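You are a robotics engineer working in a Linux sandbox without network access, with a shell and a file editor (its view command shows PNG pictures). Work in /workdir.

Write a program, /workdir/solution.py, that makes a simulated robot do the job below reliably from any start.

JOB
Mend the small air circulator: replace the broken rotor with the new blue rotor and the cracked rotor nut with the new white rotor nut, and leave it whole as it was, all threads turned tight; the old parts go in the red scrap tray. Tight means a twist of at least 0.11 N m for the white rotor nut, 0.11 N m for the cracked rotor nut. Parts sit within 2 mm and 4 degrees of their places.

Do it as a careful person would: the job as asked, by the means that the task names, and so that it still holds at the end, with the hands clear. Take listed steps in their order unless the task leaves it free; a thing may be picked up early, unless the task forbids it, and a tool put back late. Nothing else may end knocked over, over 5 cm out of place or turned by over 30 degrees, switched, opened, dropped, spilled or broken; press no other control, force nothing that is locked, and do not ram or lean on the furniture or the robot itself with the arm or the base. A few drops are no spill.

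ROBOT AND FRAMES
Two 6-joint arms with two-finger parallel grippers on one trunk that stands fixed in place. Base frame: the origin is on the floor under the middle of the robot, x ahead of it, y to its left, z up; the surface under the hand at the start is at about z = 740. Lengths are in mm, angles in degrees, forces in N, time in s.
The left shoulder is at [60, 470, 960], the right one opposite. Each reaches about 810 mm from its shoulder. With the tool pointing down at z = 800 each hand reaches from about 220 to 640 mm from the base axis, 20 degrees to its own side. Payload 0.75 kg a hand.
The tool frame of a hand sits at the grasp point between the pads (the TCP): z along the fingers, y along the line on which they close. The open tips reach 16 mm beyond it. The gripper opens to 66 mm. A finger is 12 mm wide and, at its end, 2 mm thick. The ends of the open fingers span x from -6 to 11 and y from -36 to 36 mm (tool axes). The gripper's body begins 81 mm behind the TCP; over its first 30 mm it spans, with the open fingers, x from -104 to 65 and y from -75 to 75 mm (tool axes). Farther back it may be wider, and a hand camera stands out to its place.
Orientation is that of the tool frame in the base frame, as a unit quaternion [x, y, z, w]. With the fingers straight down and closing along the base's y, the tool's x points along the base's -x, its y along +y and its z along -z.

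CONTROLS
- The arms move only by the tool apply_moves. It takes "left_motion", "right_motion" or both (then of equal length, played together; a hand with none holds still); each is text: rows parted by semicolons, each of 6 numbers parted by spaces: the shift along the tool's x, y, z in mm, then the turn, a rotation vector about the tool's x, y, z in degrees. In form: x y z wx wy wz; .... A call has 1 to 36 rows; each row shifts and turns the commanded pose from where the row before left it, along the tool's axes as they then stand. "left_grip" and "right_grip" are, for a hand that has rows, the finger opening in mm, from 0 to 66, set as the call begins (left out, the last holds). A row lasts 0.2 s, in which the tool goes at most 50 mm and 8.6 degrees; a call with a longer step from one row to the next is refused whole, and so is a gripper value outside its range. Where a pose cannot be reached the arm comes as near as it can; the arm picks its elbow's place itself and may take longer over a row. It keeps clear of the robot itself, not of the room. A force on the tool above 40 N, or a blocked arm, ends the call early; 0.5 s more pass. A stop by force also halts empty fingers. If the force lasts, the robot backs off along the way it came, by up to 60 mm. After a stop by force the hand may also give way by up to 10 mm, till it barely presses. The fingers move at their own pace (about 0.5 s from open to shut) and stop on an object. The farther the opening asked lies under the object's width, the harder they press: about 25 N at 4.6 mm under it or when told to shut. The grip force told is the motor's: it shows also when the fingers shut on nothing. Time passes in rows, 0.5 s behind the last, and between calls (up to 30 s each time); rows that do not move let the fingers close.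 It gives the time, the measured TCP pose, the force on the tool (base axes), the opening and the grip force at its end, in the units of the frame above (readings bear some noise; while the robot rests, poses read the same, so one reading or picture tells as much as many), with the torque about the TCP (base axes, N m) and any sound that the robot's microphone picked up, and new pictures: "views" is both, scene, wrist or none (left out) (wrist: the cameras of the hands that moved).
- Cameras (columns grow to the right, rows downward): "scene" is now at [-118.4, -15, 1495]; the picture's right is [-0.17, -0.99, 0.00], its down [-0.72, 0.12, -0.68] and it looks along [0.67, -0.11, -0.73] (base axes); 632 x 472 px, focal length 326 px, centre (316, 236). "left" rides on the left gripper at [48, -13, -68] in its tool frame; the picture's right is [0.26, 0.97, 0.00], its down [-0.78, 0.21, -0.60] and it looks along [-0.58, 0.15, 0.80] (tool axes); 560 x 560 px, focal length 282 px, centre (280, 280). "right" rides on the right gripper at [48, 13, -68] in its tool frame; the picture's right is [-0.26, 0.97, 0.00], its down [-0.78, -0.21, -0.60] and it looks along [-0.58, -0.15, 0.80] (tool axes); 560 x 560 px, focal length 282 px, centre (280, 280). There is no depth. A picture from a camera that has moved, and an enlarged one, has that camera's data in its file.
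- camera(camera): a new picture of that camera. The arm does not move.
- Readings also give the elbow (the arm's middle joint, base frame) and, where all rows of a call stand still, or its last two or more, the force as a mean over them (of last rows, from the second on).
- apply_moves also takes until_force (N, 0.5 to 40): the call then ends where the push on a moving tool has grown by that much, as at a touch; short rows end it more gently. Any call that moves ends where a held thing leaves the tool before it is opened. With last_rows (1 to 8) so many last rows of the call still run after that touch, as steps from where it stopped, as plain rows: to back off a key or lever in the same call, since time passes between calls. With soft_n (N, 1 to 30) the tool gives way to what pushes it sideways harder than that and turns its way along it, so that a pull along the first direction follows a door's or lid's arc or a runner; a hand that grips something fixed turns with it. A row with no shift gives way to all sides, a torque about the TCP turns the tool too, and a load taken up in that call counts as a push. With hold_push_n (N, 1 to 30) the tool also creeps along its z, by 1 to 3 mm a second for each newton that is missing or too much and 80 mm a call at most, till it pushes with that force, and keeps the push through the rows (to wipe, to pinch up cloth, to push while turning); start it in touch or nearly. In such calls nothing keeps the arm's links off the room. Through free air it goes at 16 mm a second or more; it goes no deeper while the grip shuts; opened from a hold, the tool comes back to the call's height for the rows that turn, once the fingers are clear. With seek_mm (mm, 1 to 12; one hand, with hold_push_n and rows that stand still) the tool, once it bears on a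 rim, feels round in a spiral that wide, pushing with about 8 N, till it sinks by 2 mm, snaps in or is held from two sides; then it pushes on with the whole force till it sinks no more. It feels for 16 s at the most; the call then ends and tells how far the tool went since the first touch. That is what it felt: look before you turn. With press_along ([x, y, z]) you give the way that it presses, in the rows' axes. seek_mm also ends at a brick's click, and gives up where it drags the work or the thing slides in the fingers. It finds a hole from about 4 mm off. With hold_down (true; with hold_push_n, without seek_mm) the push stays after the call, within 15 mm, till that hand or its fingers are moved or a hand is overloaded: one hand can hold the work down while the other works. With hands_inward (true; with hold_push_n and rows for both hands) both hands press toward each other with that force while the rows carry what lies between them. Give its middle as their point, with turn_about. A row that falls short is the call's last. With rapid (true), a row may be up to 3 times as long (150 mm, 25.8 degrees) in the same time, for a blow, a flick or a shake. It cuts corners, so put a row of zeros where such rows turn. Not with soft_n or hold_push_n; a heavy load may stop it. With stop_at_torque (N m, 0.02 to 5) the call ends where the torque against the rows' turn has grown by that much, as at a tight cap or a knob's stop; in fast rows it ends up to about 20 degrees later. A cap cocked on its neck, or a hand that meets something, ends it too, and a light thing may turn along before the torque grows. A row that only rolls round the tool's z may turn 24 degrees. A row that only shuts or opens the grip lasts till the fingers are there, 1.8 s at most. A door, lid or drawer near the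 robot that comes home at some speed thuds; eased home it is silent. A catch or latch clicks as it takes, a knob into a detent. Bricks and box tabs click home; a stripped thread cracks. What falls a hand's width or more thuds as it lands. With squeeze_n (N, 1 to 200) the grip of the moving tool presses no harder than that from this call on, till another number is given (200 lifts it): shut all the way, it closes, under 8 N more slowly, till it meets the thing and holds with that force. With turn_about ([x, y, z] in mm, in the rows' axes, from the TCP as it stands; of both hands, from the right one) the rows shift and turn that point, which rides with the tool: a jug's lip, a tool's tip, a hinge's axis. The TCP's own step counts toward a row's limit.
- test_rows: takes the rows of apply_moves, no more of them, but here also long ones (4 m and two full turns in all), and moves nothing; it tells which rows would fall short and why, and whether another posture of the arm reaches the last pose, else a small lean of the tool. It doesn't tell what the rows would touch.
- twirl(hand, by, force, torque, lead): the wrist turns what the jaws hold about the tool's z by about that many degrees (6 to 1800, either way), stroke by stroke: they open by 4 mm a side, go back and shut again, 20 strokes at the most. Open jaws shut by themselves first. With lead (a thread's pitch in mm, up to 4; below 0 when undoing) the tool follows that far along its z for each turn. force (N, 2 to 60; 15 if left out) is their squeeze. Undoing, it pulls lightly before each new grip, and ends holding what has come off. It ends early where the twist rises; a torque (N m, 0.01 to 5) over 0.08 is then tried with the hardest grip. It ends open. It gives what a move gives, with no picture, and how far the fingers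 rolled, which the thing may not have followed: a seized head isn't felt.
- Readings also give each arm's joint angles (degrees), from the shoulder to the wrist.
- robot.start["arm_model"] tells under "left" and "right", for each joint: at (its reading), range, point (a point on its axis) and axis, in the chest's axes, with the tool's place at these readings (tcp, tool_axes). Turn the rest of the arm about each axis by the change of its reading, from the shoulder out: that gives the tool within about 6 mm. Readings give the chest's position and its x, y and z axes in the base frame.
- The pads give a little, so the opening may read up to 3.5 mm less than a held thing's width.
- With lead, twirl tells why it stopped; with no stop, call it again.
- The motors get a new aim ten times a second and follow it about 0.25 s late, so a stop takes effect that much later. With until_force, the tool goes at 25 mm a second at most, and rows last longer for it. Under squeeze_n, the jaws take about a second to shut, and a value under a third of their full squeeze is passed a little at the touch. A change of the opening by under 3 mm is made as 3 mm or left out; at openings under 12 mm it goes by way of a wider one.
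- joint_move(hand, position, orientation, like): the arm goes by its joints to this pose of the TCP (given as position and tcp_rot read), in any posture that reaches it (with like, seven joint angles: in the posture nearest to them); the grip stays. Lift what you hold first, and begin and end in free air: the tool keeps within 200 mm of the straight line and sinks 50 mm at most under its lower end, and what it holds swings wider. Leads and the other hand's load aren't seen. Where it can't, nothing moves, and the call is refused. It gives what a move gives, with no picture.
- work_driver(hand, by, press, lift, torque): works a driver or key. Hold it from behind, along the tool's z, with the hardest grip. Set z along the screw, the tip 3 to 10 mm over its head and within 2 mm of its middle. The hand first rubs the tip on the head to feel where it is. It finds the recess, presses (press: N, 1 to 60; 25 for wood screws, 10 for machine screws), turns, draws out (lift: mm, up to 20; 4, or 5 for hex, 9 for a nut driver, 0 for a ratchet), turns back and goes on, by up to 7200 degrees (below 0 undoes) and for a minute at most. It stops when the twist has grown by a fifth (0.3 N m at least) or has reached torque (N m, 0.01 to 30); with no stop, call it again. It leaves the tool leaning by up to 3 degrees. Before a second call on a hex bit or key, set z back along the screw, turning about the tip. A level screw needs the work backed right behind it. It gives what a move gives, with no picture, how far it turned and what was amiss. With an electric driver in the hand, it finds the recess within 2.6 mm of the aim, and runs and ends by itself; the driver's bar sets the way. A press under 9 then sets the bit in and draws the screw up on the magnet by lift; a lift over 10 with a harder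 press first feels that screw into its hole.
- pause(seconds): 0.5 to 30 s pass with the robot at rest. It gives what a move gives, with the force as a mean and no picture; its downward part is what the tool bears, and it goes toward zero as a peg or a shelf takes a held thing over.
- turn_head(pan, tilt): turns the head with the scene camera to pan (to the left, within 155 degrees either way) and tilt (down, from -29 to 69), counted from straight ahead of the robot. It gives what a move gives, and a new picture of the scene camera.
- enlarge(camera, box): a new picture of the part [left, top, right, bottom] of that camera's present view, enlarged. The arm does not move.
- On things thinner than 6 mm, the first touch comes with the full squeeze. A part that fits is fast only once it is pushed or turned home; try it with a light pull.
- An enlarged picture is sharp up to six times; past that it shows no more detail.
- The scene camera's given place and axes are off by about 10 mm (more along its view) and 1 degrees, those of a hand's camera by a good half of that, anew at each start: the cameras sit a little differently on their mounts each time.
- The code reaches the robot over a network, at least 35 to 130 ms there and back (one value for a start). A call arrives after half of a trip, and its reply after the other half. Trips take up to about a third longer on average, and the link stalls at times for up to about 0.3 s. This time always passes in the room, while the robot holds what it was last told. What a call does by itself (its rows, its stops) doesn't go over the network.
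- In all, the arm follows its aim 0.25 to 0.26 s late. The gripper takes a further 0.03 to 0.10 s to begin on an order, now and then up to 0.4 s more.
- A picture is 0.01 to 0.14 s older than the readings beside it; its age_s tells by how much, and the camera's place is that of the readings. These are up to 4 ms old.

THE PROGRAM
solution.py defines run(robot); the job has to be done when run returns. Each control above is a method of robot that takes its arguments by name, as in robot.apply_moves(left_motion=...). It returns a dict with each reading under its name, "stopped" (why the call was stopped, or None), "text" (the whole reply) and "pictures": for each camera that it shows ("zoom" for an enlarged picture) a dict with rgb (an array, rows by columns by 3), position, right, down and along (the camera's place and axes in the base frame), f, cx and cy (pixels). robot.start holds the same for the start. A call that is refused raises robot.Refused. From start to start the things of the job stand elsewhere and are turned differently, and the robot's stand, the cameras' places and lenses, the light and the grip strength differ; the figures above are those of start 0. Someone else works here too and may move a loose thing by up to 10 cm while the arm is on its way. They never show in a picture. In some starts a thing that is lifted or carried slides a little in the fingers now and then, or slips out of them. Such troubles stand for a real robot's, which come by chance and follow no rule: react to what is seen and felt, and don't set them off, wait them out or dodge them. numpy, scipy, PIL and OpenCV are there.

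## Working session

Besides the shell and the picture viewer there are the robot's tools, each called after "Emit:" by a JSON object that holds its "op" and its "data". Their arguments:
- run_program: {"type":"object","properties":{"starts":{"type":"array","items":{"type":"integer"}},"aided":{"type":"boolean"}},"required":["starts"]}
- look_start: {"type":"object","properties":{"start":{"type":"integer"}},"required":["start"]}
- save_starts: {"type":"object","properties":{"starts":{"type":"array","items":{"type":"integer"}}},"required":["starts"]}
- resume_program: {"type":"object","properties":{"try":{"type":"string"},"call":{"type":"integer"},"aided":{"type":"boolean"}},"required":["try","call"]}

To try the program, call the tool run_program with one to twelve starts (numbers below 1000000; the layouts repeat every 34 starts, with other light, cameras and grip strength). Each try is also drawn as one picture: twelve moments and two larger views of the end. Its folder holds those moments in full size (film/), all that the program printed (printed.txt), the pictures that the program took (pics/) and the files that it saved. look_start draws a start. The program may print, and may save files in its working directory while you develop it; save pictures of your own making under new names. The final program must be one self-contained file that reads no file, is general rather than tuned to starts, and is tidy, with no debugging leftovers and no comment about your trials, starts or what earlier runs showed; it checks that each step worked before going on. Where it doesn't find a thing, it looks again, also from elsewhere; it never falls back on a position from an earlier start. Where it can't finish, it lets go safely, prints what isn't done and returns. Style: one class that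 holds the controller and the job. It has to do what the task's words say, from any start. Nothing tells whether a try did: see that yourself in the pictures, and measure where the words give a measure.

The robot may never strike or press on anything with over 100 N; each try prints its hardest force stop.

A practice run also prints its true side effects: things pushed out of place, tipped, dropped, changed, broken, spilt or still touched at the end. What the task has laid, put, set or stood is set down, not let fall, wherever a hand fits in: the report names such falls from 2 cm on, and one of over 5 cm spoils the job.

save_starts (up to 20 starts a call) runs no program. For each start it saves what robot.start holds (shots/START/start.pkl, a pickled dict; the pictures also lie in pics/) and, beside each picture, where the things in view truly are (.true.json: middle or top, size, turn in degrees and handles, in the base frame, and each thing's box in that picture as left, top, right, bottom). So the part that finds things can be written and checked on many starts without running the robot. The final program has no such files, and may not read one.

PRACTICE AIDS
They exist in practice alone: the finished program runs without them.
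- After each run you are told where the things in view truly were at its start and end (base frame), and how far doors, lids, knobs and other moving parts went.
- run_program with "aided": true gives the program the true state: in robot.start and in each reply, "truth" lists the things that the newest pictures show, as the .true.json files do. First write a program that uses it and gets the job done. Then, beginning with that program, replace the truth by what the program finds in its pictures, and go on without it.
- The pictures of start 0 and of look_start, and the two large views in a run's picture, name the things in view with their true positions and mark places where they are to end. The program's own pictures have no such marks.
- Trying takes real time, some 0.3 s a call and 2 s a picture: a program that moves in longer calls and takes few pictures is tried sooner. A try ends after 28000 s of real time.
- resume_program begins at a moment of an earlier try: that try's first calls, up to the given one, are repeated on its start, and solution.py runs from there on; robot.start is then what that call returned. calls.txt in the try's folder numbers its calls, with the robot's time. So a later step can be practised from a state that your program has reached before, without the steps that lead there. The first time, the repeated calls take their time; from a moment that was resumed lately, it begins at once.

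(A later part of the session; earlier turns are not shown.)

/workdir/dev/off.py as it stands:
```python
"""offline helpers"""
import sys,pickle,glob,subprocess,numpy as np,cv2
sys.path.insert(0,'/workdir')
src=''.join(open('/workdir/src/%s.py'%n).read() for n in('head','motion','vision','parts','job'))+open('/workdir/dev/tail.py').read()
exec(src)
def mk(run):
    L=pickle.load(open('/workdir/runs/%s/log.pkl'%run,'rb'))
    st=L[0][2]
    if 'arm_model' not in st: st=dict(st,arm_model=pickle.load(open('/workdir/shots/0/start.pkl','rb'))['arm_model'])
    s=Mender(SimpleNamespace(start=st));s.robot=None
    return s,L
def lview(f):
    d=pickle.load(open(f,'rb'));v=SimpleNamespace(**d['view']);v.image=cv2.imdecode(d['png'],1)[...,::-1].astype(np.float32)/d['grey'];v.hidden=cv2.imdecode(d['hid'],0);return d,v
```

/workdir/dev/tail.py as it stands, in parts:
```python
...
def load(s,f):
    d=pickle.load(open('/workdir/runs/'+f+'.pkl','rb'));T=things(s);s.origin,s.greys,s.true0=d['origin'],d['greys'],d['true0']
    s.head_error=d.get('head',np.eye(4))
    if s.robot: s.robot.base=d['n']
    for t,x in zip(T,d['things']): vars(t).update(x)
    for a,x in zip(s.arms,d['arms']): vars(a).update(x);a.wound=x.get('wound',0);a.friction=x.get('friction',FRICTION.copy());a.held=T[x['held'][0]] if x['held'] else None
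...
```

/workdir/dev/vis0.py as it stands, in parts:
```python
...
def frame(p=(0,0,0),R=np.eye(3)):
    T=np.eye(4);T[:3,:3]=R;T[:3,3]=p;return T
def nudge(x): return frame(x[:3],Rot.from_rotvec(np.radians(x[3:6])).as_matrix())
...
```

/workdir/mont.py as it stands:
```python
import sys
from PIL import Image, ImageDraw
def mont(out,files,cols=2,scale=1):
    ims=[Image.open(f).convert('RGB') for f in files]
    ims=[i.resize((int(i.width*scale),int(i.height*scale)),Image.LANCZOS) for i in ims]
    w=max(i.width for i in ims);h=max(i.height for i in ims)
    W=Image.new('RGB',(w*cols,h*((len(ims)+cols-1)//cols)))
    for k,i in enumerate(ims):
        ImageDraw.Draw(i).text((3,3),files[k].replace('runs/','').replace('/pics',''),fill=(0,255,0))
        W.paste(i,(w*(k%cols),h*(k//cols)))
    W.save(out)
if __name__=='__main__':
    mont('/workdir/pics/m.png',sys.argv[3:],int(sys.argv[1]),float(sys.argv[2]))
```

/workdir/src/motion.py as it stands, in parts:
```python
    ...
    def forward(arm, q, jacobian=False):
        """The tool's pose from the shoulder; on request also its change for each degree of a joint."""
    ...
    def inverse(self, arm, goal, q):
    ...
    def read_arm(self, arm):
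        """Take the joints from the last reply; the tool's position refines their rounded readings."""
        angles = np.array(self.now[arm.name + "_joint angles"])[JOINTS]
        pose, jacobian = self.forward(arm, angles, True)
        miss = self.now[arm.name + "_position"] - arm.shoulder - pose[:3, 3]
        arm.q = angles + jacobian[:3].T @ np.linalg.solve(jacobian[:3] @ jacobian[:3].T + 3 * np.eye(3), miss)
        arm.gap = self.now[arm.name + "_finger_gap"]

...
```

```bash
cd /workdir && cat runs/067*/out.txt | cut -c1-200; ls runs/067_start17; python3 - <<'E'
import pickle
for r in ('067','066'):
  L=pickle.load(open('/workdir/runs/%s_start17/log.pkl'%r,'rb'))
  for k,l in enumerate(L[:14]):
    T=[(t['name'],t['centre'],t['tilt']) for t in l[2].get('truth',[]) if 'guard' in t['name'] and 'centre' in t]
    if T: print(r,k,T)
E
python3 mont.py 2 1 runs/067_start17/o_*.jpg runs/066_start17/o_*.jpg
```

```text
resumed 065_start17/s02.pkl 0.05725281323284648
   106 approach right guard hd 0 lean 0 roll 0
   110 loc guard h144 s0.89 o3 [ -19.87 -420.31   -7.7 ] y0.7 t0.0 T [-19, -420, -9] y0 t0
   shut 114 pt [ -17.82 -421.4    30.83] lag [-0.    0.02  0.21  0.06  0.    0.08] F [-1.1  0.4  0.3] Mz -0.05 gap 40.6
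  STOP 115 apply_moves stopped in row 5 (right hand): the held thing left the tool; the commanded pose is now the measured one
   LOSE guard [ -19.24 -421.88    6.49] y0.8 t0.2
Traceback (most recent call last):
  File "solution.py", line 1802, in run
    main(s)
    ~~~~^^^
  File "solution.py", line 1817, in main
    s.carry_to(arm,guard,s.seat_of(guard))
    ~~~~~~~~~~^^^^^^^^^^^^^^^^^^^^^^^^^^^^
  File "solution.py", line 1275, in carry_to
    self.pick(arm, part, plan)
    ~~~~~~~~~^^^^^^^^^^^^^^^^^
  File "solution.py", line 1193, in pick
    self.rise(arm, lift)
    ~~~~~~~~~^^^^^^^^^^^
  File "solution.py", line 429, in rise
    self.move(arm, self.raised(arm, here, here[2, 3] + distance), free=False, **options)
    ~~~~~~~~~^^^^^^^^^^^^^^^^^^^^^^^^^^^^^^^^^^^^^^^^^^^^^^^^^^^^^^^^^^^^^^^^^^^^^^^^^^^
  File "solution.py", line 389, in move
    return self.follow(arm, path, free, **options)
           ~~~~~~~~~~~^^^^^^^^^^^^^^^^^^^^^^^^^^^^
  File "solution.py", line 398, in follow
    if not self.play(arm, self.spaced(arm, commands, 3 if options.get("rapid") else 1), **options):
           ~~~~~~~~~^^^^^^^^^^^^^^^^^^^^^^^^^^^^^^^^^^^^^^^^^^^^^^^^^^^^^^^^^^^^^^^^^^^^^^^^^^^^^^
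  File "solution.py", line 361, in play
    self.lose(arm)
    ~~~~~~~~~^^^^^
  File "solution.py", line 1785, in lose
    print('   LOSE',arm.held.name,ps(s.tool(arm)@arm.held.in_hand));M.lose(s,arm)
                                                                    ~~~~~~^^^^^^^
  File "solution.py", line 1012, in lose
    raise Setback("the %s slipped out of the fingers" % part.name)
<run_path>.Setback: the guard slipped out of the fingers
real time 9 cpu 1
calls.txt
film
film.png
log.pkl
o_110.pkl
o_110_guard.jpg
out.txt
pics
printed.txt
solution.py
067 0 [('front guard', [501.0, -605.0, 761.0], 0), ('guard pin', [500.0, -512.0, 752.0], 13), ('guard pin', [502.0, -698.0, 753.0], 3)]
067 1 [('front guard', [501.0, -605.0, 761.0], 0), ('guard pin', [500.0, -512.0, 752.0], 13), ('guard pin', [502.0, -698.0, 753.0], 3)]
067 2 [('front guard', [501.0, -605.0, 761.0], 0), ('guard pin', [500.0, -512.0, 752.0], 13), ('guard pin', [502.0, -698.0, 753.0], 3)]
067 3 [('front guard', [501.0, -605.0, 761.0], 0), ('guard pin', [500.0, -512.0, 752.0], 13), ('guard pin', [502.0, -698.0, 753.0], 3)]
067 4 [('front guard', [501.0, -605.0, 761.0], 0), ('guard pin', [500.0, -512.0, 752.0], 13), ('guard pin', [502.0, -698.0, 753.0], 3)]
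067 5 [('front guard', [501.0, -605.0, 761.0], 0), ('guard pin', [500.0, -512.0, 752.0], 13), ('guard pin', [502.0, -698.0, 753.0], 3)]
067 6 [('front guard', [501.0, -605.0, 761.0], 0), ('guard pin', [500.0, -512.0, 752.0], 13), ('guard pin', [502.0, -698.0, 753.0], 2)]
067 7 [('front guard', [501.0, -605.0, 761.0], 0), ('guard pin', [500.0, -512.0, 752.0], 13), ('guard pin', [502.0, -698.0, 753.0], 2)]
067 8 [('front guard', [502.0, -607.0, 761.0], 0), ('guard pin', [501.0, -513.0, 753.0], 8), ('guard pin', [503.0, -698.0, 752.0], 0)]
067 9 [('front guard', [500.0, -612.0, 761.0], 0), ('guard pin', [503.0, -506.0, 755.0], 61), ('guard pin', [501.0, -705.0, 752.0], 0)]
066 0 [('front guard', [501.0, -605.0, 761.0], 0), ('guard pin', [500.0, -512.0, 752.0], 13), ('guard pin', [502.0, -698.0, 753.0], 3)]
066 1 [('front guard', [501.0, -605.0, 761.0], 0), ('guard pin', [500.0, -512.0, 752.0], 13), ('guard pin', [502.0, -698.0, 753.0], 3)]
066 2 [('front guard', [501.0, -605.0, 761.0], 0), ('guard pin', [500.0, -512.0, 752.0], 13), ('guard pin', [502.0, -698.0, 753.0], 3)]
066 3 [('front guard', [501.0, -605.0, 761.0], 0), ('guard pin', [500.0, -512.0, 752.0], 13), ('guard pin', [502.0, -698.0, 753.0], 3)]
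066 4 [('front guard', [501.0, -605.0, 761.0], 0), ('guard pin', [500.0, -512.0, 752.0], 13), ('guard pin', [502.0, -698.0, 753.0], 3)]
066 5 [('front guard', [501.0, -605.0, 761.0], 0), ('guard pin', [500.0, -512.0, 752.0], 13), ('guard pin', [502.0, -698.0, 753.0], 3)]
066 6 [('front guard', [501.0, -605.0, 761.0], 0), ('guard pin', [500.0, -512.0, 752.0], 13), ('guard pin', [502.0, -698.0, 753.0], 3)]
066 7 [('front guard', [501.0, -605.0, 761.0], 0), ('guard pin', [500.0, -512.0, 752.0], 13), ('guard pin', [502.0, -698.0, 753.0], 3)]
066 8 [('front guard', [502.0, -605.0, 761.0], 0), ('guard pin', [501.0, -512.0, 753.0], 7), ('guard pin', [503.0, -696.0, 753.0], 7)]
066 9 [('front guard', [502.0, -606.0, 775.0], 0), ('guard pin', [501.0, -514.0, 766.0], 0), ('guard pin', [503.0, -698.0, 765.0], 0)]
066 10 [('front guard', [502.0, -606.0, 907.0], 0), ('guard pin', [502.0, -514.0, 897.0], 0), ('guard pin', [503.0, -698.0, 897.0], 0)]
066 11 [('front guard', [522.0, -184.0, 908.0], 0), ('guard pin', [523.0, -93.0, 898.0], 0), ('guard pin', [522.0, -277.0, 898.0], 0)]
066 12 [('front guard', [522.0, -185.0, 886.0], 0), ('guard pin', [523.0, -94.0, 876.0], 0), ('guard pin', [522.0, -278.0, 876.0], 0)]
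066 13 [('front guard', [521.0, -185.0, 885.0], 0), ('guard pin', [521.0, -93.0, 875.0], 0), ('guard pin', [521.0, -277.0, 876.0], 0)]
```

View /workdir/pics/m.png

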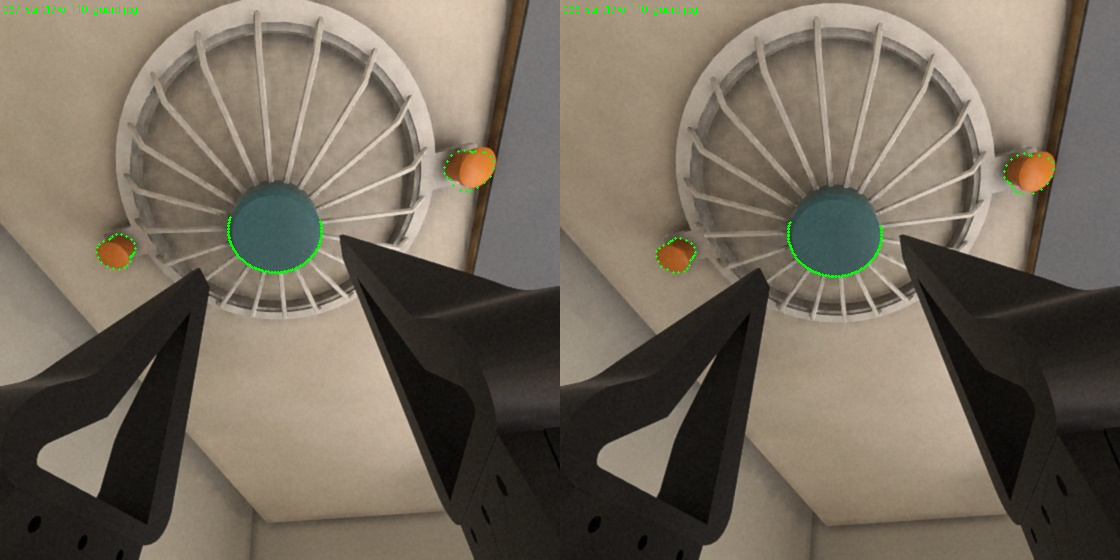

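Emit:
{"op": "resume_program", "data": {"try": "065_start9", "call": 102, "aided": true}}

```text
start 9: the program ran to its end; ended at 356 s after 182 calls; force stops 0; side effects: sf guard is still touched; picture: runs/068_start9/film.png
truly, at the start (base frame, mm): blue rotor middle [470.0, -11.0, 763.0], turned -90.0 degrees; front guard middle [420.0, -185.0, 864.0], turned -90.0 degrees; white rotor nut middle [427.0, -346.0, 758.0], turned 66.0 degrees; guard pin middle [420.0, -93.0, 854.0], turned -90.0 degrees; guard pin middle [420.0, -277.0, 854.0], turned -90.0 degrees; broken rotor middle [413.0, -188.0, 835.0], turned -90.0 degrees; red scrap tray top [400.0, 169.0, 753.0], turned -90.0 degrees; small fan body middle [420.0, -185.0, 804.0], turned -90.0 degrees; fan parts board middle [400.0, -120.0, 750.0], turned -90.0 degrees; red scrap tray middle [400.0, 169.0, 760.0], turned -90.0 degrees; small air circulator leaflet middle [708.0, -196.0, 873.0], turned -97.0 degrees
truly, at the end (base frame, mm): blue rotor middle [470.0, -11.0, 763.0], turned -90.0 degrees; front guard middle [417.0, -185.0, 898.0], turned -90.0 degrees; white rotor nut middle [427.0, -346.0, 758.0], turned 66.0 degrees; guard pin middle [417.0, -93.0, 886.0], turned -78.0 degrees; guard pin middle [416.0, -277.0, 889.0], turned -66.0 degrees; broken rotor middle [412.0, -188.0, 835.0], turned -90.0 degrees; cracked rotor nut middle [420.0, -185.0, 858.0], turned -90.0 degrees; red scrap tray top [400.0, 169.0, 753.0], turned -90.0 degrees; small fan body middle [420.0, -185.0, 804.0], turned -90.0 degrees; fan parts board middle [400.0, -120.0, 750.0], turned -90.0 degrees; small air circulator leaflet middle [708.0, -196.0, 873.0], turned -97.0 degrees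; red scrap tray middle [400.0, 169.0, 760.0], turned -90.0 degrees
```

```bash
cd /workdir && grep -E "EXP|Error|resum|Setb" runs/068*/out.txt
```

```text
resumed 065_start9/s02.pkl 0.06495499607140331
EXP pl zero dt 1.15
EXP pl j6 dt 1.15 
EXP    j3 [-4 -4 -4 -4 -4 -4 -4 -4] 
EXP    j5 [16 16 16 16 16 16 16 16]
EXP pl j1 dt 1.16 
EXP    j3 [ 1  4  4  4  0  0  4  1 -2 -1  3 -1] 
EXP    j5 [ 0 -3 -4 -4  0  0 -3 -9 -2 -1 -5 -1]
EXP pl j2 dt 1.16 
EXP    j1 [ 0  2  2  1  1  1  2  0  3  2  4  0 -1 -1] 
EXP    j2 [  0  -1   1  -2   6   8  11  17  52  58  60  77  82 108] 
EXP    j3 [  0  -8 -11 -12  -8 -10  -8  -7  -8  -9  -9 -10 -11  -6] 
EXP    j4 [0 1 1 0 1 1 1 0 1 1 2 4 4 4] 
EXP    j5 [  0  22  19   0  14  21  21  -6  20  22  11   1 -12  34]
EXP pl j2- dt 1.16 
EXP    j1 [1 1 3 3 2 0 2 6] 
EXP    j2 [  0  -1   0  -1  -1  -6 -11 -40] 
EXP    j3 [  0   0  -3  -3 -18 -19 -30 -31] 
EXP    j4 [-4 -4  7  7  7 16 17 18] 
EXP    j5 [-10 -10 -22  -2  32  -2  26  19]
EXP pl j5+ dt 1.16 
EXP    j1 [1 1 1 1 1 1 1 5 5 5 5 4 4 4 2 2] 
EXP    j3 [-13 -13 -13 -13 -13 -13 -17 -14 -16 -16 -16 -16 -16 -16 -15 -15] 
EXP    j4 [ 0  0  0  0  0  0  0 -8 -8 -8 -8 -8 -8 -8 -9 -9] 
EXP    j5 [47 47 47 47 48 48 73 56 64 64 64 84 84 84 97 97]
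EXP pl j5- dt 1.16 
EXP    j2 [ 0 -2 -2 -4 -4 -4 -4 -4 -4 -4 -4 -2 -2 -2  0 -1] 
EXP    j3 [  0 -21 -21 -19 -19 -19 -19 -19 -19 -19 -19 -17 -17 -17 -27 -28] 
EXP    j4 [  0  -1  -1 -10 -10 -10 -10 -10 -10 -10 -10  10  10  10  10  10] 
EXP    j5 [  0   0   0 -57 -57 -57 -57 -57 -57 -57 -57 -77 -77 -77 -58 -58]
EXP jm zero dt 0.75
EXP jm j6 dt 0.76
EXP jm j1 dt 0.77
EXP jm j2 dt 0.76 
EXP    j1 [-1 -1 -1 -1  0 -4 -4 -2 -3 -3 -2 -3 -3 -3] 
EXP    j2 [ 1 -1 -1 -1  0 22 24 30 38 40 44 72 79 84] 
EXP    j5 [ -1   2   2   2 -10  20  19   9  10  -8 -30   8   2  -3]
EXP jm j2- dt 0.76 
EXP    j1 [2 0 2 1 2 2 5 4] 
EXP    j2 [  0   1  -1   0   0  -1 -35 -48] 
EXP    j3 [ -1  -3 -13 -14 -14 -11 -14 -11] 
EXP    j4 [  1   0  -3 -14 -14 -13 -12 -12] 
EXP    j5 [  9  -3  28 -23  -3  10  -5   9]
EXP jm j5+ dt 0.76 
EXP    j3 [-2 -2 -2 -2 -2 -2 -3 -3 -3 -4 -3 -7 -7 -7 -7 -7] 
EXP    j5 [ 29  29  29  29  29  49  57  57  57  56  77  84  84  84  84 114]
EXP jm j5- dt 0.76 
EXP    j2 [ 0 -1 -1 -3  0 -1 -1 -1 -1 -1 -1 -4 -2 -2 -1 -1] 
EXP    j3 [  0   2   2 -13 -17 -16 -16 -16 -16 -16 -16 -13 -15 -15 -15 -15] 
EXP    j4 [  0   0   0   0 -10 -10 -10 -10 -10 -10 -10 -19 -19 -19 -19 -19] 
EXP    j5 [  0   2   2  17 -18 -27 -27 -27 -27 -27 -27 -73 -75 -75 -76 -76]
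```

```bash
cd /workdir && cat > dev/t_f.py <<'E'
exec(open('/workdir/dev/off.py').read())
np.set_printoptions(precision=2,suppress=True,linewidth=200)
run,a,b=sys.argv[1],int(sys.argv[2]),int(sys.argv[3])
s,L=mk(run);arm=s.right;cmd=None;q0=None
for k in range(1,b):
    n,kw,r,_=L[k]
    if 'right_position' not in r: continue
    s.now=r;s.read_arm(arm)
    if n=='joint_move' and kw['hand']=='right':
        P=frame(np.array(kw['position'])-arm.shoulder,Rotation.from_quat(kw['orientation']).as_matrix());cmd=s.inverse(arm,P,arm.q)
    elif n=='apply_moves' and 'right_motion' in kw and cmd is not None:
        for row in kw['right_motion'].split(';'): P=P@nudge(np.array(row.split(),float))
        cmd=s.inverse(arm,P,cmd)
    if k>=a:
        if q0 is None: q0,c0=arm.q,cmd
        J=s.forward(arm,arm.q,True)[1];F=np.array(r.get('right_mean force',r['right_wrist_force']));M=np.array(r['right_ft_torque'])
        print(k,'c',((cmd-c0)*100).round().astype(int)[[0,1,2,4]],'q',((arm.q-q0)*100).round().astype(int)[[0,1,2,4]],'P',P[:3,3]+arm.shoulder,'F',F,'M',M,'tau',(np.degrees(J[:3]).T@F/100).round().astype(int)[[0,1,2,4]],r['right_elbow'])
E
python3 dev/t_f.py 068_start9 26 98
```

```text
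26 c [0 0 0 0] q [0 0 0 0] P [ 423.01 -174.95  940.03] F [-2.93 -2.93 -1.49] M [ 0.04 -0.02  0.02] tau [-2  8 16  8] [187.9, -361.9, 1215.9]
27 c [-1  2 -4 16] q [ 0  2 -4  4] P [ 422.78 -175.27  940.02] F [-2.2  -1.51 -1.19] M [0.   0.03 0.01] tau [ 1  6 11  5] [187.9, -361.9, 1215.9]
28 c [14  2 -4 16] q [-1  3 -3  4] P [ 422.   -174.32  940.02] F [-3.08 -3.02 -1.73] M [ 0.04 -0.04  0.04] tau [-2  9 17  9] [187.9, -361.9, 1215.9]
29 c [-1  2 -4 16] q [-1  0  1  1] P [ 422.78 -175.27  940.02] F [-2.76 -2.88 -1.59] M [ 0.04  0.   -0.02] tau [-2  9 16  8] [187.9, -361.9, 1215.9]
30 c [-16   2  -4  16] q [0 0 0 0] P [ 423.55 -176.22  940.02] F [-2.51 -2.18 -1.  ] M [ 0.01  0.04 -0.01] tau [-1  6 13  7] [187.9, -361.9, 1215.9]
31 c [-1  2 -4 16] q [0 0 0 0] P [ 422.78 -175.27  940.02] F [-2.69 -2.32 -0.65] M [-0.03  0.08  0.  ] tau [ 0  4 12  7] [187.9, -361.9, 1215.9]
32 c [14  2 -4 16] q [ 0  2 -4  4] P [ 422.   -174.32  940.02] F [-3.11 -2.84 -2.  ] M [ 0.07 -0.02  0.02] tau [-1 11 18  9] [187.9, -361.9, 1215.9]
33 c [-1  2 -4 16] q [ 0  2 -4  4] P [ 422.78 -175.27  940.02] F [-3.24 -3.06 -1.81] M [0.07 0.   0.02] tau [-2 10 18  9] [187.9, -361.9, 1215.9]
34 c [-16   2  -4  16] q [-1  0  1  1] P [ 423.55 -176.22  940.02] F [-3.19 -2.99 -1.87] M [ 0.04 -0.01 -0.02] tau [-1 10 18  9] [187.9, -361.9, 1215.9]
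35 c [-1  2 -4 16] q [-1  1 -2 -5] P [ 422.77 -175.27  940.02] F [-1.32 -1.88 -1.1 ] M [-0.04  0.05  0.04] tau [-3  6 10  5] [187.9, -361.9, 1215.9]
36 c [14  2 -4 16] q [ 0  3 -5  2] P [ 422.   -174.32  940.02] F [-2.31 -2.55 -1.58] M [ 0.04 -0.06  0.03] tau [-2  8 14  7] [187.9, -361.9, 1215.9]
37 c [-1  2 -4 16] q [-1  3 -4  3] P [ 422.77 -175.27  940.02] F [-1.93 -1.69 -1.79] M [ 0.05 -0.07  0.02] tau [ 0  9 13  5] [187.9, -361.9, 1215.9]
38 c [-16   2  -4  16] q [-1  1 -1 -1] P [ 423.54 -176.22  940.03] F [-1.94 -1.34 -1.16] M [ 0.02 -0.02 -0.02] tau [ 1  6 10  5] [187.9, -361.9, 1215.9]
39 c [-1  2 -4 16] q [-1  3 -4  3] P [ 422.77 -175.27  940.03] F [-1.91 -1.72 -1.22] M [ 0.03  0.03 -0.01] tau [-1  6 11  5] [187.9, -361.9, 1215.9]
40 c [-2  5 -8 19] q [-1  3 -4  3] P [ 422.89 -175.26  940.04] F [-1.92 -1.81 -1.98] M [0.05 0.01 0.01] tau [-1 10 13  5] [187.9, -361.9, 1215.9]
41 c [-2 15 -8 19] q [-1  3 -4  3] P [ 422.86 -175.28  939.22] F [-1.79 -2.23 -1.56] M [0.04 0.   0.01] tau [-3  8 13  6] [187.9, -361.9, 1215.9]
42 c [-2 25 -8 19] q [  1   1 -12  25] P [ 422.83 -175.3   938.41] F [-4.37 -3.63 -1.25] M [ 0.02 -0.01  0.03] tau [ 0  8 20 11] [187.9, -361.9, 1215.9]
43 c [-2 35 -8 19] q [  2   3 -16  22] P [ 422.81 -175.33  937.59] F [-2.52 -2.11 -0.52] M [-0.01  0.09  0.  ] tau [ 0  3 11  7] [187.9, -361.9, 1215.9]
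44 c [-2 45 -8 19] q [  1   0 -16   3] P [ 422.77 -175.35  936.77] F [-2.08 -1.97 -0.34] M [0.01 0.04 0.  ] tau [-1  2  9  6] [187.9, -361.9, 1215.9]
45 c [-2 55 -8 19] q [  1   9 -12  17] P [ 422.74 -175.38  935.96] F [-1.4  -1.09  0.5 ] M [ 0.04 -0.03 -0.01] tau [ 0 -2  4  3] [187.9, -361.1, 1216.1]
46 c [-2 64 -8 19] q [  1  11 -14  24] P [ 422.71 -175.41  935.14] F [-3.33 -2.7  -0.62] M [ 0.05 -0.04 -0.02] tau [ 0  4 14  9] [187.9, -361.1, 1216.1]
47 c [-2 74 -8 19] q [  1  14 -13  24] P [ 422.68 -175.44  934.33] F [-2.51 -2.16  0.38] M [-0.02  0.1   0.02] tau [ 0 -1  8  7] [187.9, -361.0, 1215.1]
48 c [-2 84 -8 19] q [  0  20 -11  -3] P [ 422.64 -175.47  933.51] F [-1.85 -1.56  0.53] M [-0.05  0.04  0.01] tau [ 0 -2  5  5] [189.2, -361.0, 1214.9]
49 c [-2 94 -8 18] q [  2  55 -13  23] P [ 422.6 -175.5  932.7] F [-3.44 -3.12 -0.35] M [ 0.06 -0.03  0.01] tau [-1  3 14  9] [190.0, -360.1, 1214.0]
50 c [ -2 104  -8  18] q [  1  60 -14  25] P [ 422.57 -175.53  931.88] F [-3.72 -3.32 -1.03] M [0.   0.01 0.02] tau [-1  7 17 10] [190.0, -360.1, 1214.0]
51 c [ -2 114  -8  18] q [  3  62 -13  14] P [ 422.53 -175.56  931.07] F [-2.55 -2.87 -0.07] M [-0.05  0.04 -0.01] tau [-3  2 11  8] [190.0, -360.1, 1214.0]
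52 c [ -2 124  -7  18] q [ -1  80 -15   4] P [ 422.49 -175.6   930.25] F [-3.1  -3.01 -0.19] M [-0.03  0.04  0.01] tau [-2  2 13  9] [190.0, -360.1, 1214.0]
53 c [ -2 134  -7  18] q [ -1  85 -15  -9] P [ 422.45 -175.63  929.44] F [-2.23 -2.4   0.14] M [-0.05  0.06  0.03] tau [-2  1  9  6] [191.1, -359.0, 1213.1]
54 c [ -2 144  -7  18] q [ -2 110 -11  37] P [ 422.41 -175.67  928.62] F [-4.41 -3.75 -1.35] M [ 0.03 -0.03  0.01] tau [-1  9 21 12] [192.0, -358.9, 1213.0]
55 c [ -3 112 -14  52] q [ -1 109 -15  64] P [ 421.89 -176.13  931.48] F [-3.86 -3.57 -1.64] M [ 0.06 -0.03  0.  ] tau [-2 10 20 11] [192.0, -358.9, 1213.0]
56 c [ -3  92 -14  52] q [  0 109 -15  54] P [ 421.97 -176.07  933.11] F [-2.24 -1.64 -1.87] M [-0.04  0.09  0.04] tau [ 1 10 14  6] [192.0, -358.9, 1213.0]
57 c [ -3  72 -14  52] q [  0 108 -15  54] P [ 422.04 -176.01  934.73] F [-1.47 -1.85 -1.86] M [0.07 0.   0.  ] tau [-2 10 12  5] [192.0, -358.9, 1213.0]
58 c [ -3  52 -14  52] q [  2 109 -18  42] P [ 422.1  -175.95  936.36] F [-0.01  0.05 -2.03] M [-0.04  0.03 -0.01] tau [0 9 6 0] [192.0, -358.9, 1213.0]
59 c [ -3  32 -13  51] q [  2 108 -18  62] P [ 422.16 -175.9   937.99] F [-1.05 -1.03 -3.05] M [-0.02 -0.08  0.03] tau [-1 15 13  3] [192.0, -358.9, 1213.0]
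60 c [ -3  12 -13  51] q [  1 109 -32  96] P [ 422.22 -175.86  939.62] F [-0.89 -0.48 -2.98] M [ 0.02 -0.08 -0.04] tau [ 1 14 11  2] [192.0, -358.9, 1213.0]
61 c [ -3  -8 -13  51] q [ -1 103 -34  63] P [ 422.27 -175.81  941.24] F [ 1.64  1.43 -2.49] M [-0.08 -0.01 -0.01] tau [ 0 11  1 -4] [191.0, -358.8, 1213.0]
62 c [ -3 -28 -13  51] q [  1  98 -45  90] P [ 422.32 -175.77  942.87] F [ 0.1  -0.25 -3.8 ] M [-0.05 -0.05  0.03] tau [-1 18 11  0] [191.0, -358.8, 1213.0]
63 c [ -3 -48 -13  51] q [  5  69 -46  83] P [ 422.36 -175.73  944.5 ] F [ 1.4   1.48 -2.47] M [-0.07  0.   -0.03] tau [ 1 11  1 -4] [190.1, -359.8, 1214.0]
64 c [  4  70 -49  98] q [  0  69 -43  66] P [ 421.36 -175.02  936.62] F [-1.33 -1.2  -1.46] M [ 0.02 -0.04 -0.02] tau [0 7 9 4] [190.1, -359.8, 1214.0]
65 c [  4  70 -49 104] q [  1  70 -56 113] P [ 421.2  -175.16  936.61] F [-4.02 -3.56 -1.71] M [ 0.06 -0.01  0.04] tau [-1 10 20 11] [190.1, -359.8, 1214.0]
66 c [  4  70 -49 110] q [  1  70 -56 113] P [ 421.04 -175.3   936.6 ] F [-3.98 -3.38 -2.  ] M [ 0.06 -0.01  0.03] tau [ 0 11 21 11] [190.1, -359.8, 1214.0]
67 c [  4  70 -49 116] q [  1  70 -56 113] P [ 420.88 -175.44  936.58] F [-4.26 -3.6  -1.82] M [ 0.05 -0.06 -0.02] tau [ 0 10 21 11] [190.1, -359.8, 1214.0]
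68 c [  4  70 -49 122] q [  1  70 -56 113] P [ 420.73 -175.58  936.57] F [-4.08 -3.43 -1.71] M [ 0.06 -0.03  0.03] tau [ 0 10 20 11] [190.1, -359.8, 1214.0]
69 c [  4  70 -48 128] q [  1  69 -56 114] P [ 420.57 -175.71  936.56] F [-1.26 -1.49 -1.  ] M [ 0.01  0.09 -0.02] tau [-2  5  8  4] [190.1, -359.8, 1214.0]
70 c [  4  70 -48 134] q [  1  69 -56 114] P [ 420.41 -175.85  936.55] F [-1.13 -0.88 -1.25] M [-0.05  0.07 -0.04] tau [0 6 8 3] [190.1, -359.8, 1214.0]
71 c [  4  70 -48 140] q [  1  71 -60 139] P [ 420.25 -175.99  936.54] F [-3.57 -2.65 -1.59] M [ 0.04 -0.01  0.03] tau [ 1  9 17  9] [190.1, -359.8, 1214.0]
72 c [  4  70 -48 146] q [  5  70 -57 122] P [ 420.1  -176.13  936.53] F [-0.63 -1.08 -0.38] M [0.03 0.05 0.06] tau [-2  2  5  2] [190.1, -359.8, 1214.0]
73 c [  4  70 -48 151] q [  5  71 -59 130] P [ 419.94 -176.27  936.52] F [-1.6  -1.9  -0.97] M [ 0.04 -0.01  0.05] tau [-2  5 10  5] [190.1, -359.8, 1214.0]
74 c [  4  70 -48 157] q [  5  71 -59 130] P [ 419.78 -176.4   936.51] F [-1.43 -1.58 -1.33] M [ 0.04 -0.02  0.02] tau [-1  7 10  4] [190.1, -359.8, 1214.0]
75 c [  4  70 -48 163] q [  5  71 -59 130] P [ 419.62 -176.54  936.5 ] F [-1.9  -1.81 -1.05] M [0.04 0.   0.02] tau [-1  6 11  5] [190.1, -359.8, 1214.0]
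76 c [  4  70 -48 169] q [  4  71 -59 150] P [ 419.46 -176.68  936.49] F [-3.1  -2.47 -1.4 ] M [ 0.05 -0.02  0.04] tau [ 0  8 15  8] [190.1, -359.8, 1214.0]
77 c [  4  70 -48 175] q [  4  71 -59 150] P [ 419.31 -176.82  936.49] F [-2.71 -2.75 -1.35] M [ 0.08 -0.02  0.08] tau [-2  8 15  8] [190.1, -359.8, 1214.0]
78 c [  4  70 -48 181] q [  4  71 -59 150] P [ 419.15 -176.95  936.48] F [ 0.74 -0.02 -0.66] M [0.02 0.05 0.02] tau [-2  3  0 -1] [190.1, -359.8, 1214.0]
79 c [  4  70 -48 187] q [  3  67 -57 163] P [ 418.99 -177.09  936.47] F [-1.19 -1.46 -1.39] M [ 0.05 -0.02  0.01] tau [-2  7  9  4] [190.1, -359.8, 1214.0]
80 c [  4  70 -48 193] q [  3  67 -57 163] P [ 418.83 -177.23  936.46] F [-1.11 -1.56 -0.9 ] M [ 0.07 -0.01  0.05] tau [-2  5  8  4] [190.1, -359.8, 1214.0]
81 c [  2  69 -59 177] q [  2  71 -65 193] P [ 419.62 -176.44  937.09] F [-3.65 -3.04 -1.95] M [ 0.03 -0.02  0.04] tau [ 0 11 19 10] [190.1, -359.8, 1214.0]
82 c [  2  69 -59 171] q [  2  71 -65 193] P [ 419.78 -176.3   937.1 ] F [-3.37 -3.65 -1.69] M [ 0.05 -0.01  0.04] tau [-3  9 19 10] [190.1, -359.8, 1214.0]
83 c [  2  69 -59 165] q [  1  69 -86 193] P [ 419.94 -176.17  937.11] F [-4.41 -3.66 -1.47] M [ 0.03 -0.03  0.02] tau [ 0  9 21 11] [190.1, -359.8, 1214.0]
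84 c [  2  69 -59 159] q [  1  69 -86 193] P [ 420.1  -176.03  937.12] F [-3.99 -4.22 -1.51] M [0.05 0.01 0.05] tau [-3  9 21 12] [190.1, -359.8, 1214.0]
85 c [  2  69 -59 153] q [  3  67 -84 136] P [ 420.26 -175.89  937.13] F [-1.13 -1.48 -0.6 ] M [-0.01  0.06  0.04] tau [-2  3  7  4] [190.1, -359.8, 1214.0]
86 c [  2  69 -59 147] q [  3  67 -84 136] P [ 420.41 -175.75  937.14] F [-1.08 -1.55 -0.63] M [-0.02  0.05  0.01] tau [-2  4  7  4] [190.1, -359.8, 1214.0]
87 c [  2  69 -59 141] q [  3  67 -84 136] P [ 420.57 -175.62  937.15] F [-0.93 -1.49 -0.32] M [0.01 0.07 0.06] tau [-3  2  6  3] [190.1, -359.8, 1214.0]
88 c [  2  69 -59 135] q [  3  67 -84 136] P [ 420.73 -175.48  937.16] F [-0.84 -1.44 -0.57] M [-0.04  0.03  0.01] tau [-3  3  6  3] [190.1, -359.8, 1214.0]
89 c [  2  69 -59 129] q [  3  67 -84 136] P [ 420.89 -175.34  937.17] F [-0.71 -1.22 -0.44] M [-0.02  0.02  0.05] tau [-2  2  5  3] [190.1, -359.8, 1214.0]
90 c [  2  69 -59 123] q [  3  67 -84 136] P [ 421.04 -175.2   937.18] F [-2.32 -2.47 -0.84] M [0.   0.02 0.05] tau [-2  5 12  7] [190.1, -359.8, 1214.0]
91 c [  2  70 -60 117] q [  3  67 -84 136] P [ 421.2  -175.07  937.19] F [-2.88 -2.9  -0.88] M [0.03 0.02 0.03] tau [-2  5 14  8] [190.1, -359.8, 1214.0]
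92 c [  2  70 -60 111] q [  3  67 -84 136] P [ 421.36 -174.93  937.2 ] F [-2.83 -2.75 -0.73] M [0.03 0.05 0.03] tau [-2  5 13  8] [190.1, -359.8, 1214.0]
93 c [  2  70 -60 105] q [  1  68 -82 117] P [ 421.52 -174.79  937.22] F [-1.36 -1.58 -0.51] M [-0.05 -0.01  0.03] tau [-2  3  7  4] [190.1, -359.8, 1214.0]
94 c [  2  70 -60  99] q [  1  68 -82 117] P [ 421.68 -174.65  937.23] F [-2.   -1.76 -0.84] M [-0.07 -0.04  0.07] tau [ 0  5 10  5] [190.1, -359.8, 1214.0]
95 c [  2  70 -60  94] q [  1  68 -82 117] P [ 421.83 -174.51  937.24] F [-2.3  -1.92 -0.53] M [-0.04  0.02  0.01] tau [ 0  3 10  6] [190.1, -359.8, 1214.0]
96 c [  2  70 -60  88] q [  1  71 -92 135] P [ 421.99 -174.38  937.25] F [-3.94 -3.54 -1.22] M [-0.07 -0.01  0.  ] tau [-1  7 19 11] [190.1, -359.8, 1214.0]
97 c [  2  70 -60  82] q [  1  70 -93 136] P [ 422.15 -174.24  937.26] F [-3.52 -2.98 -1.14] M [-0.1   0.03  0.05] tau [ 0  7 17  9] [190.1, -359.8, 1214.0]
```

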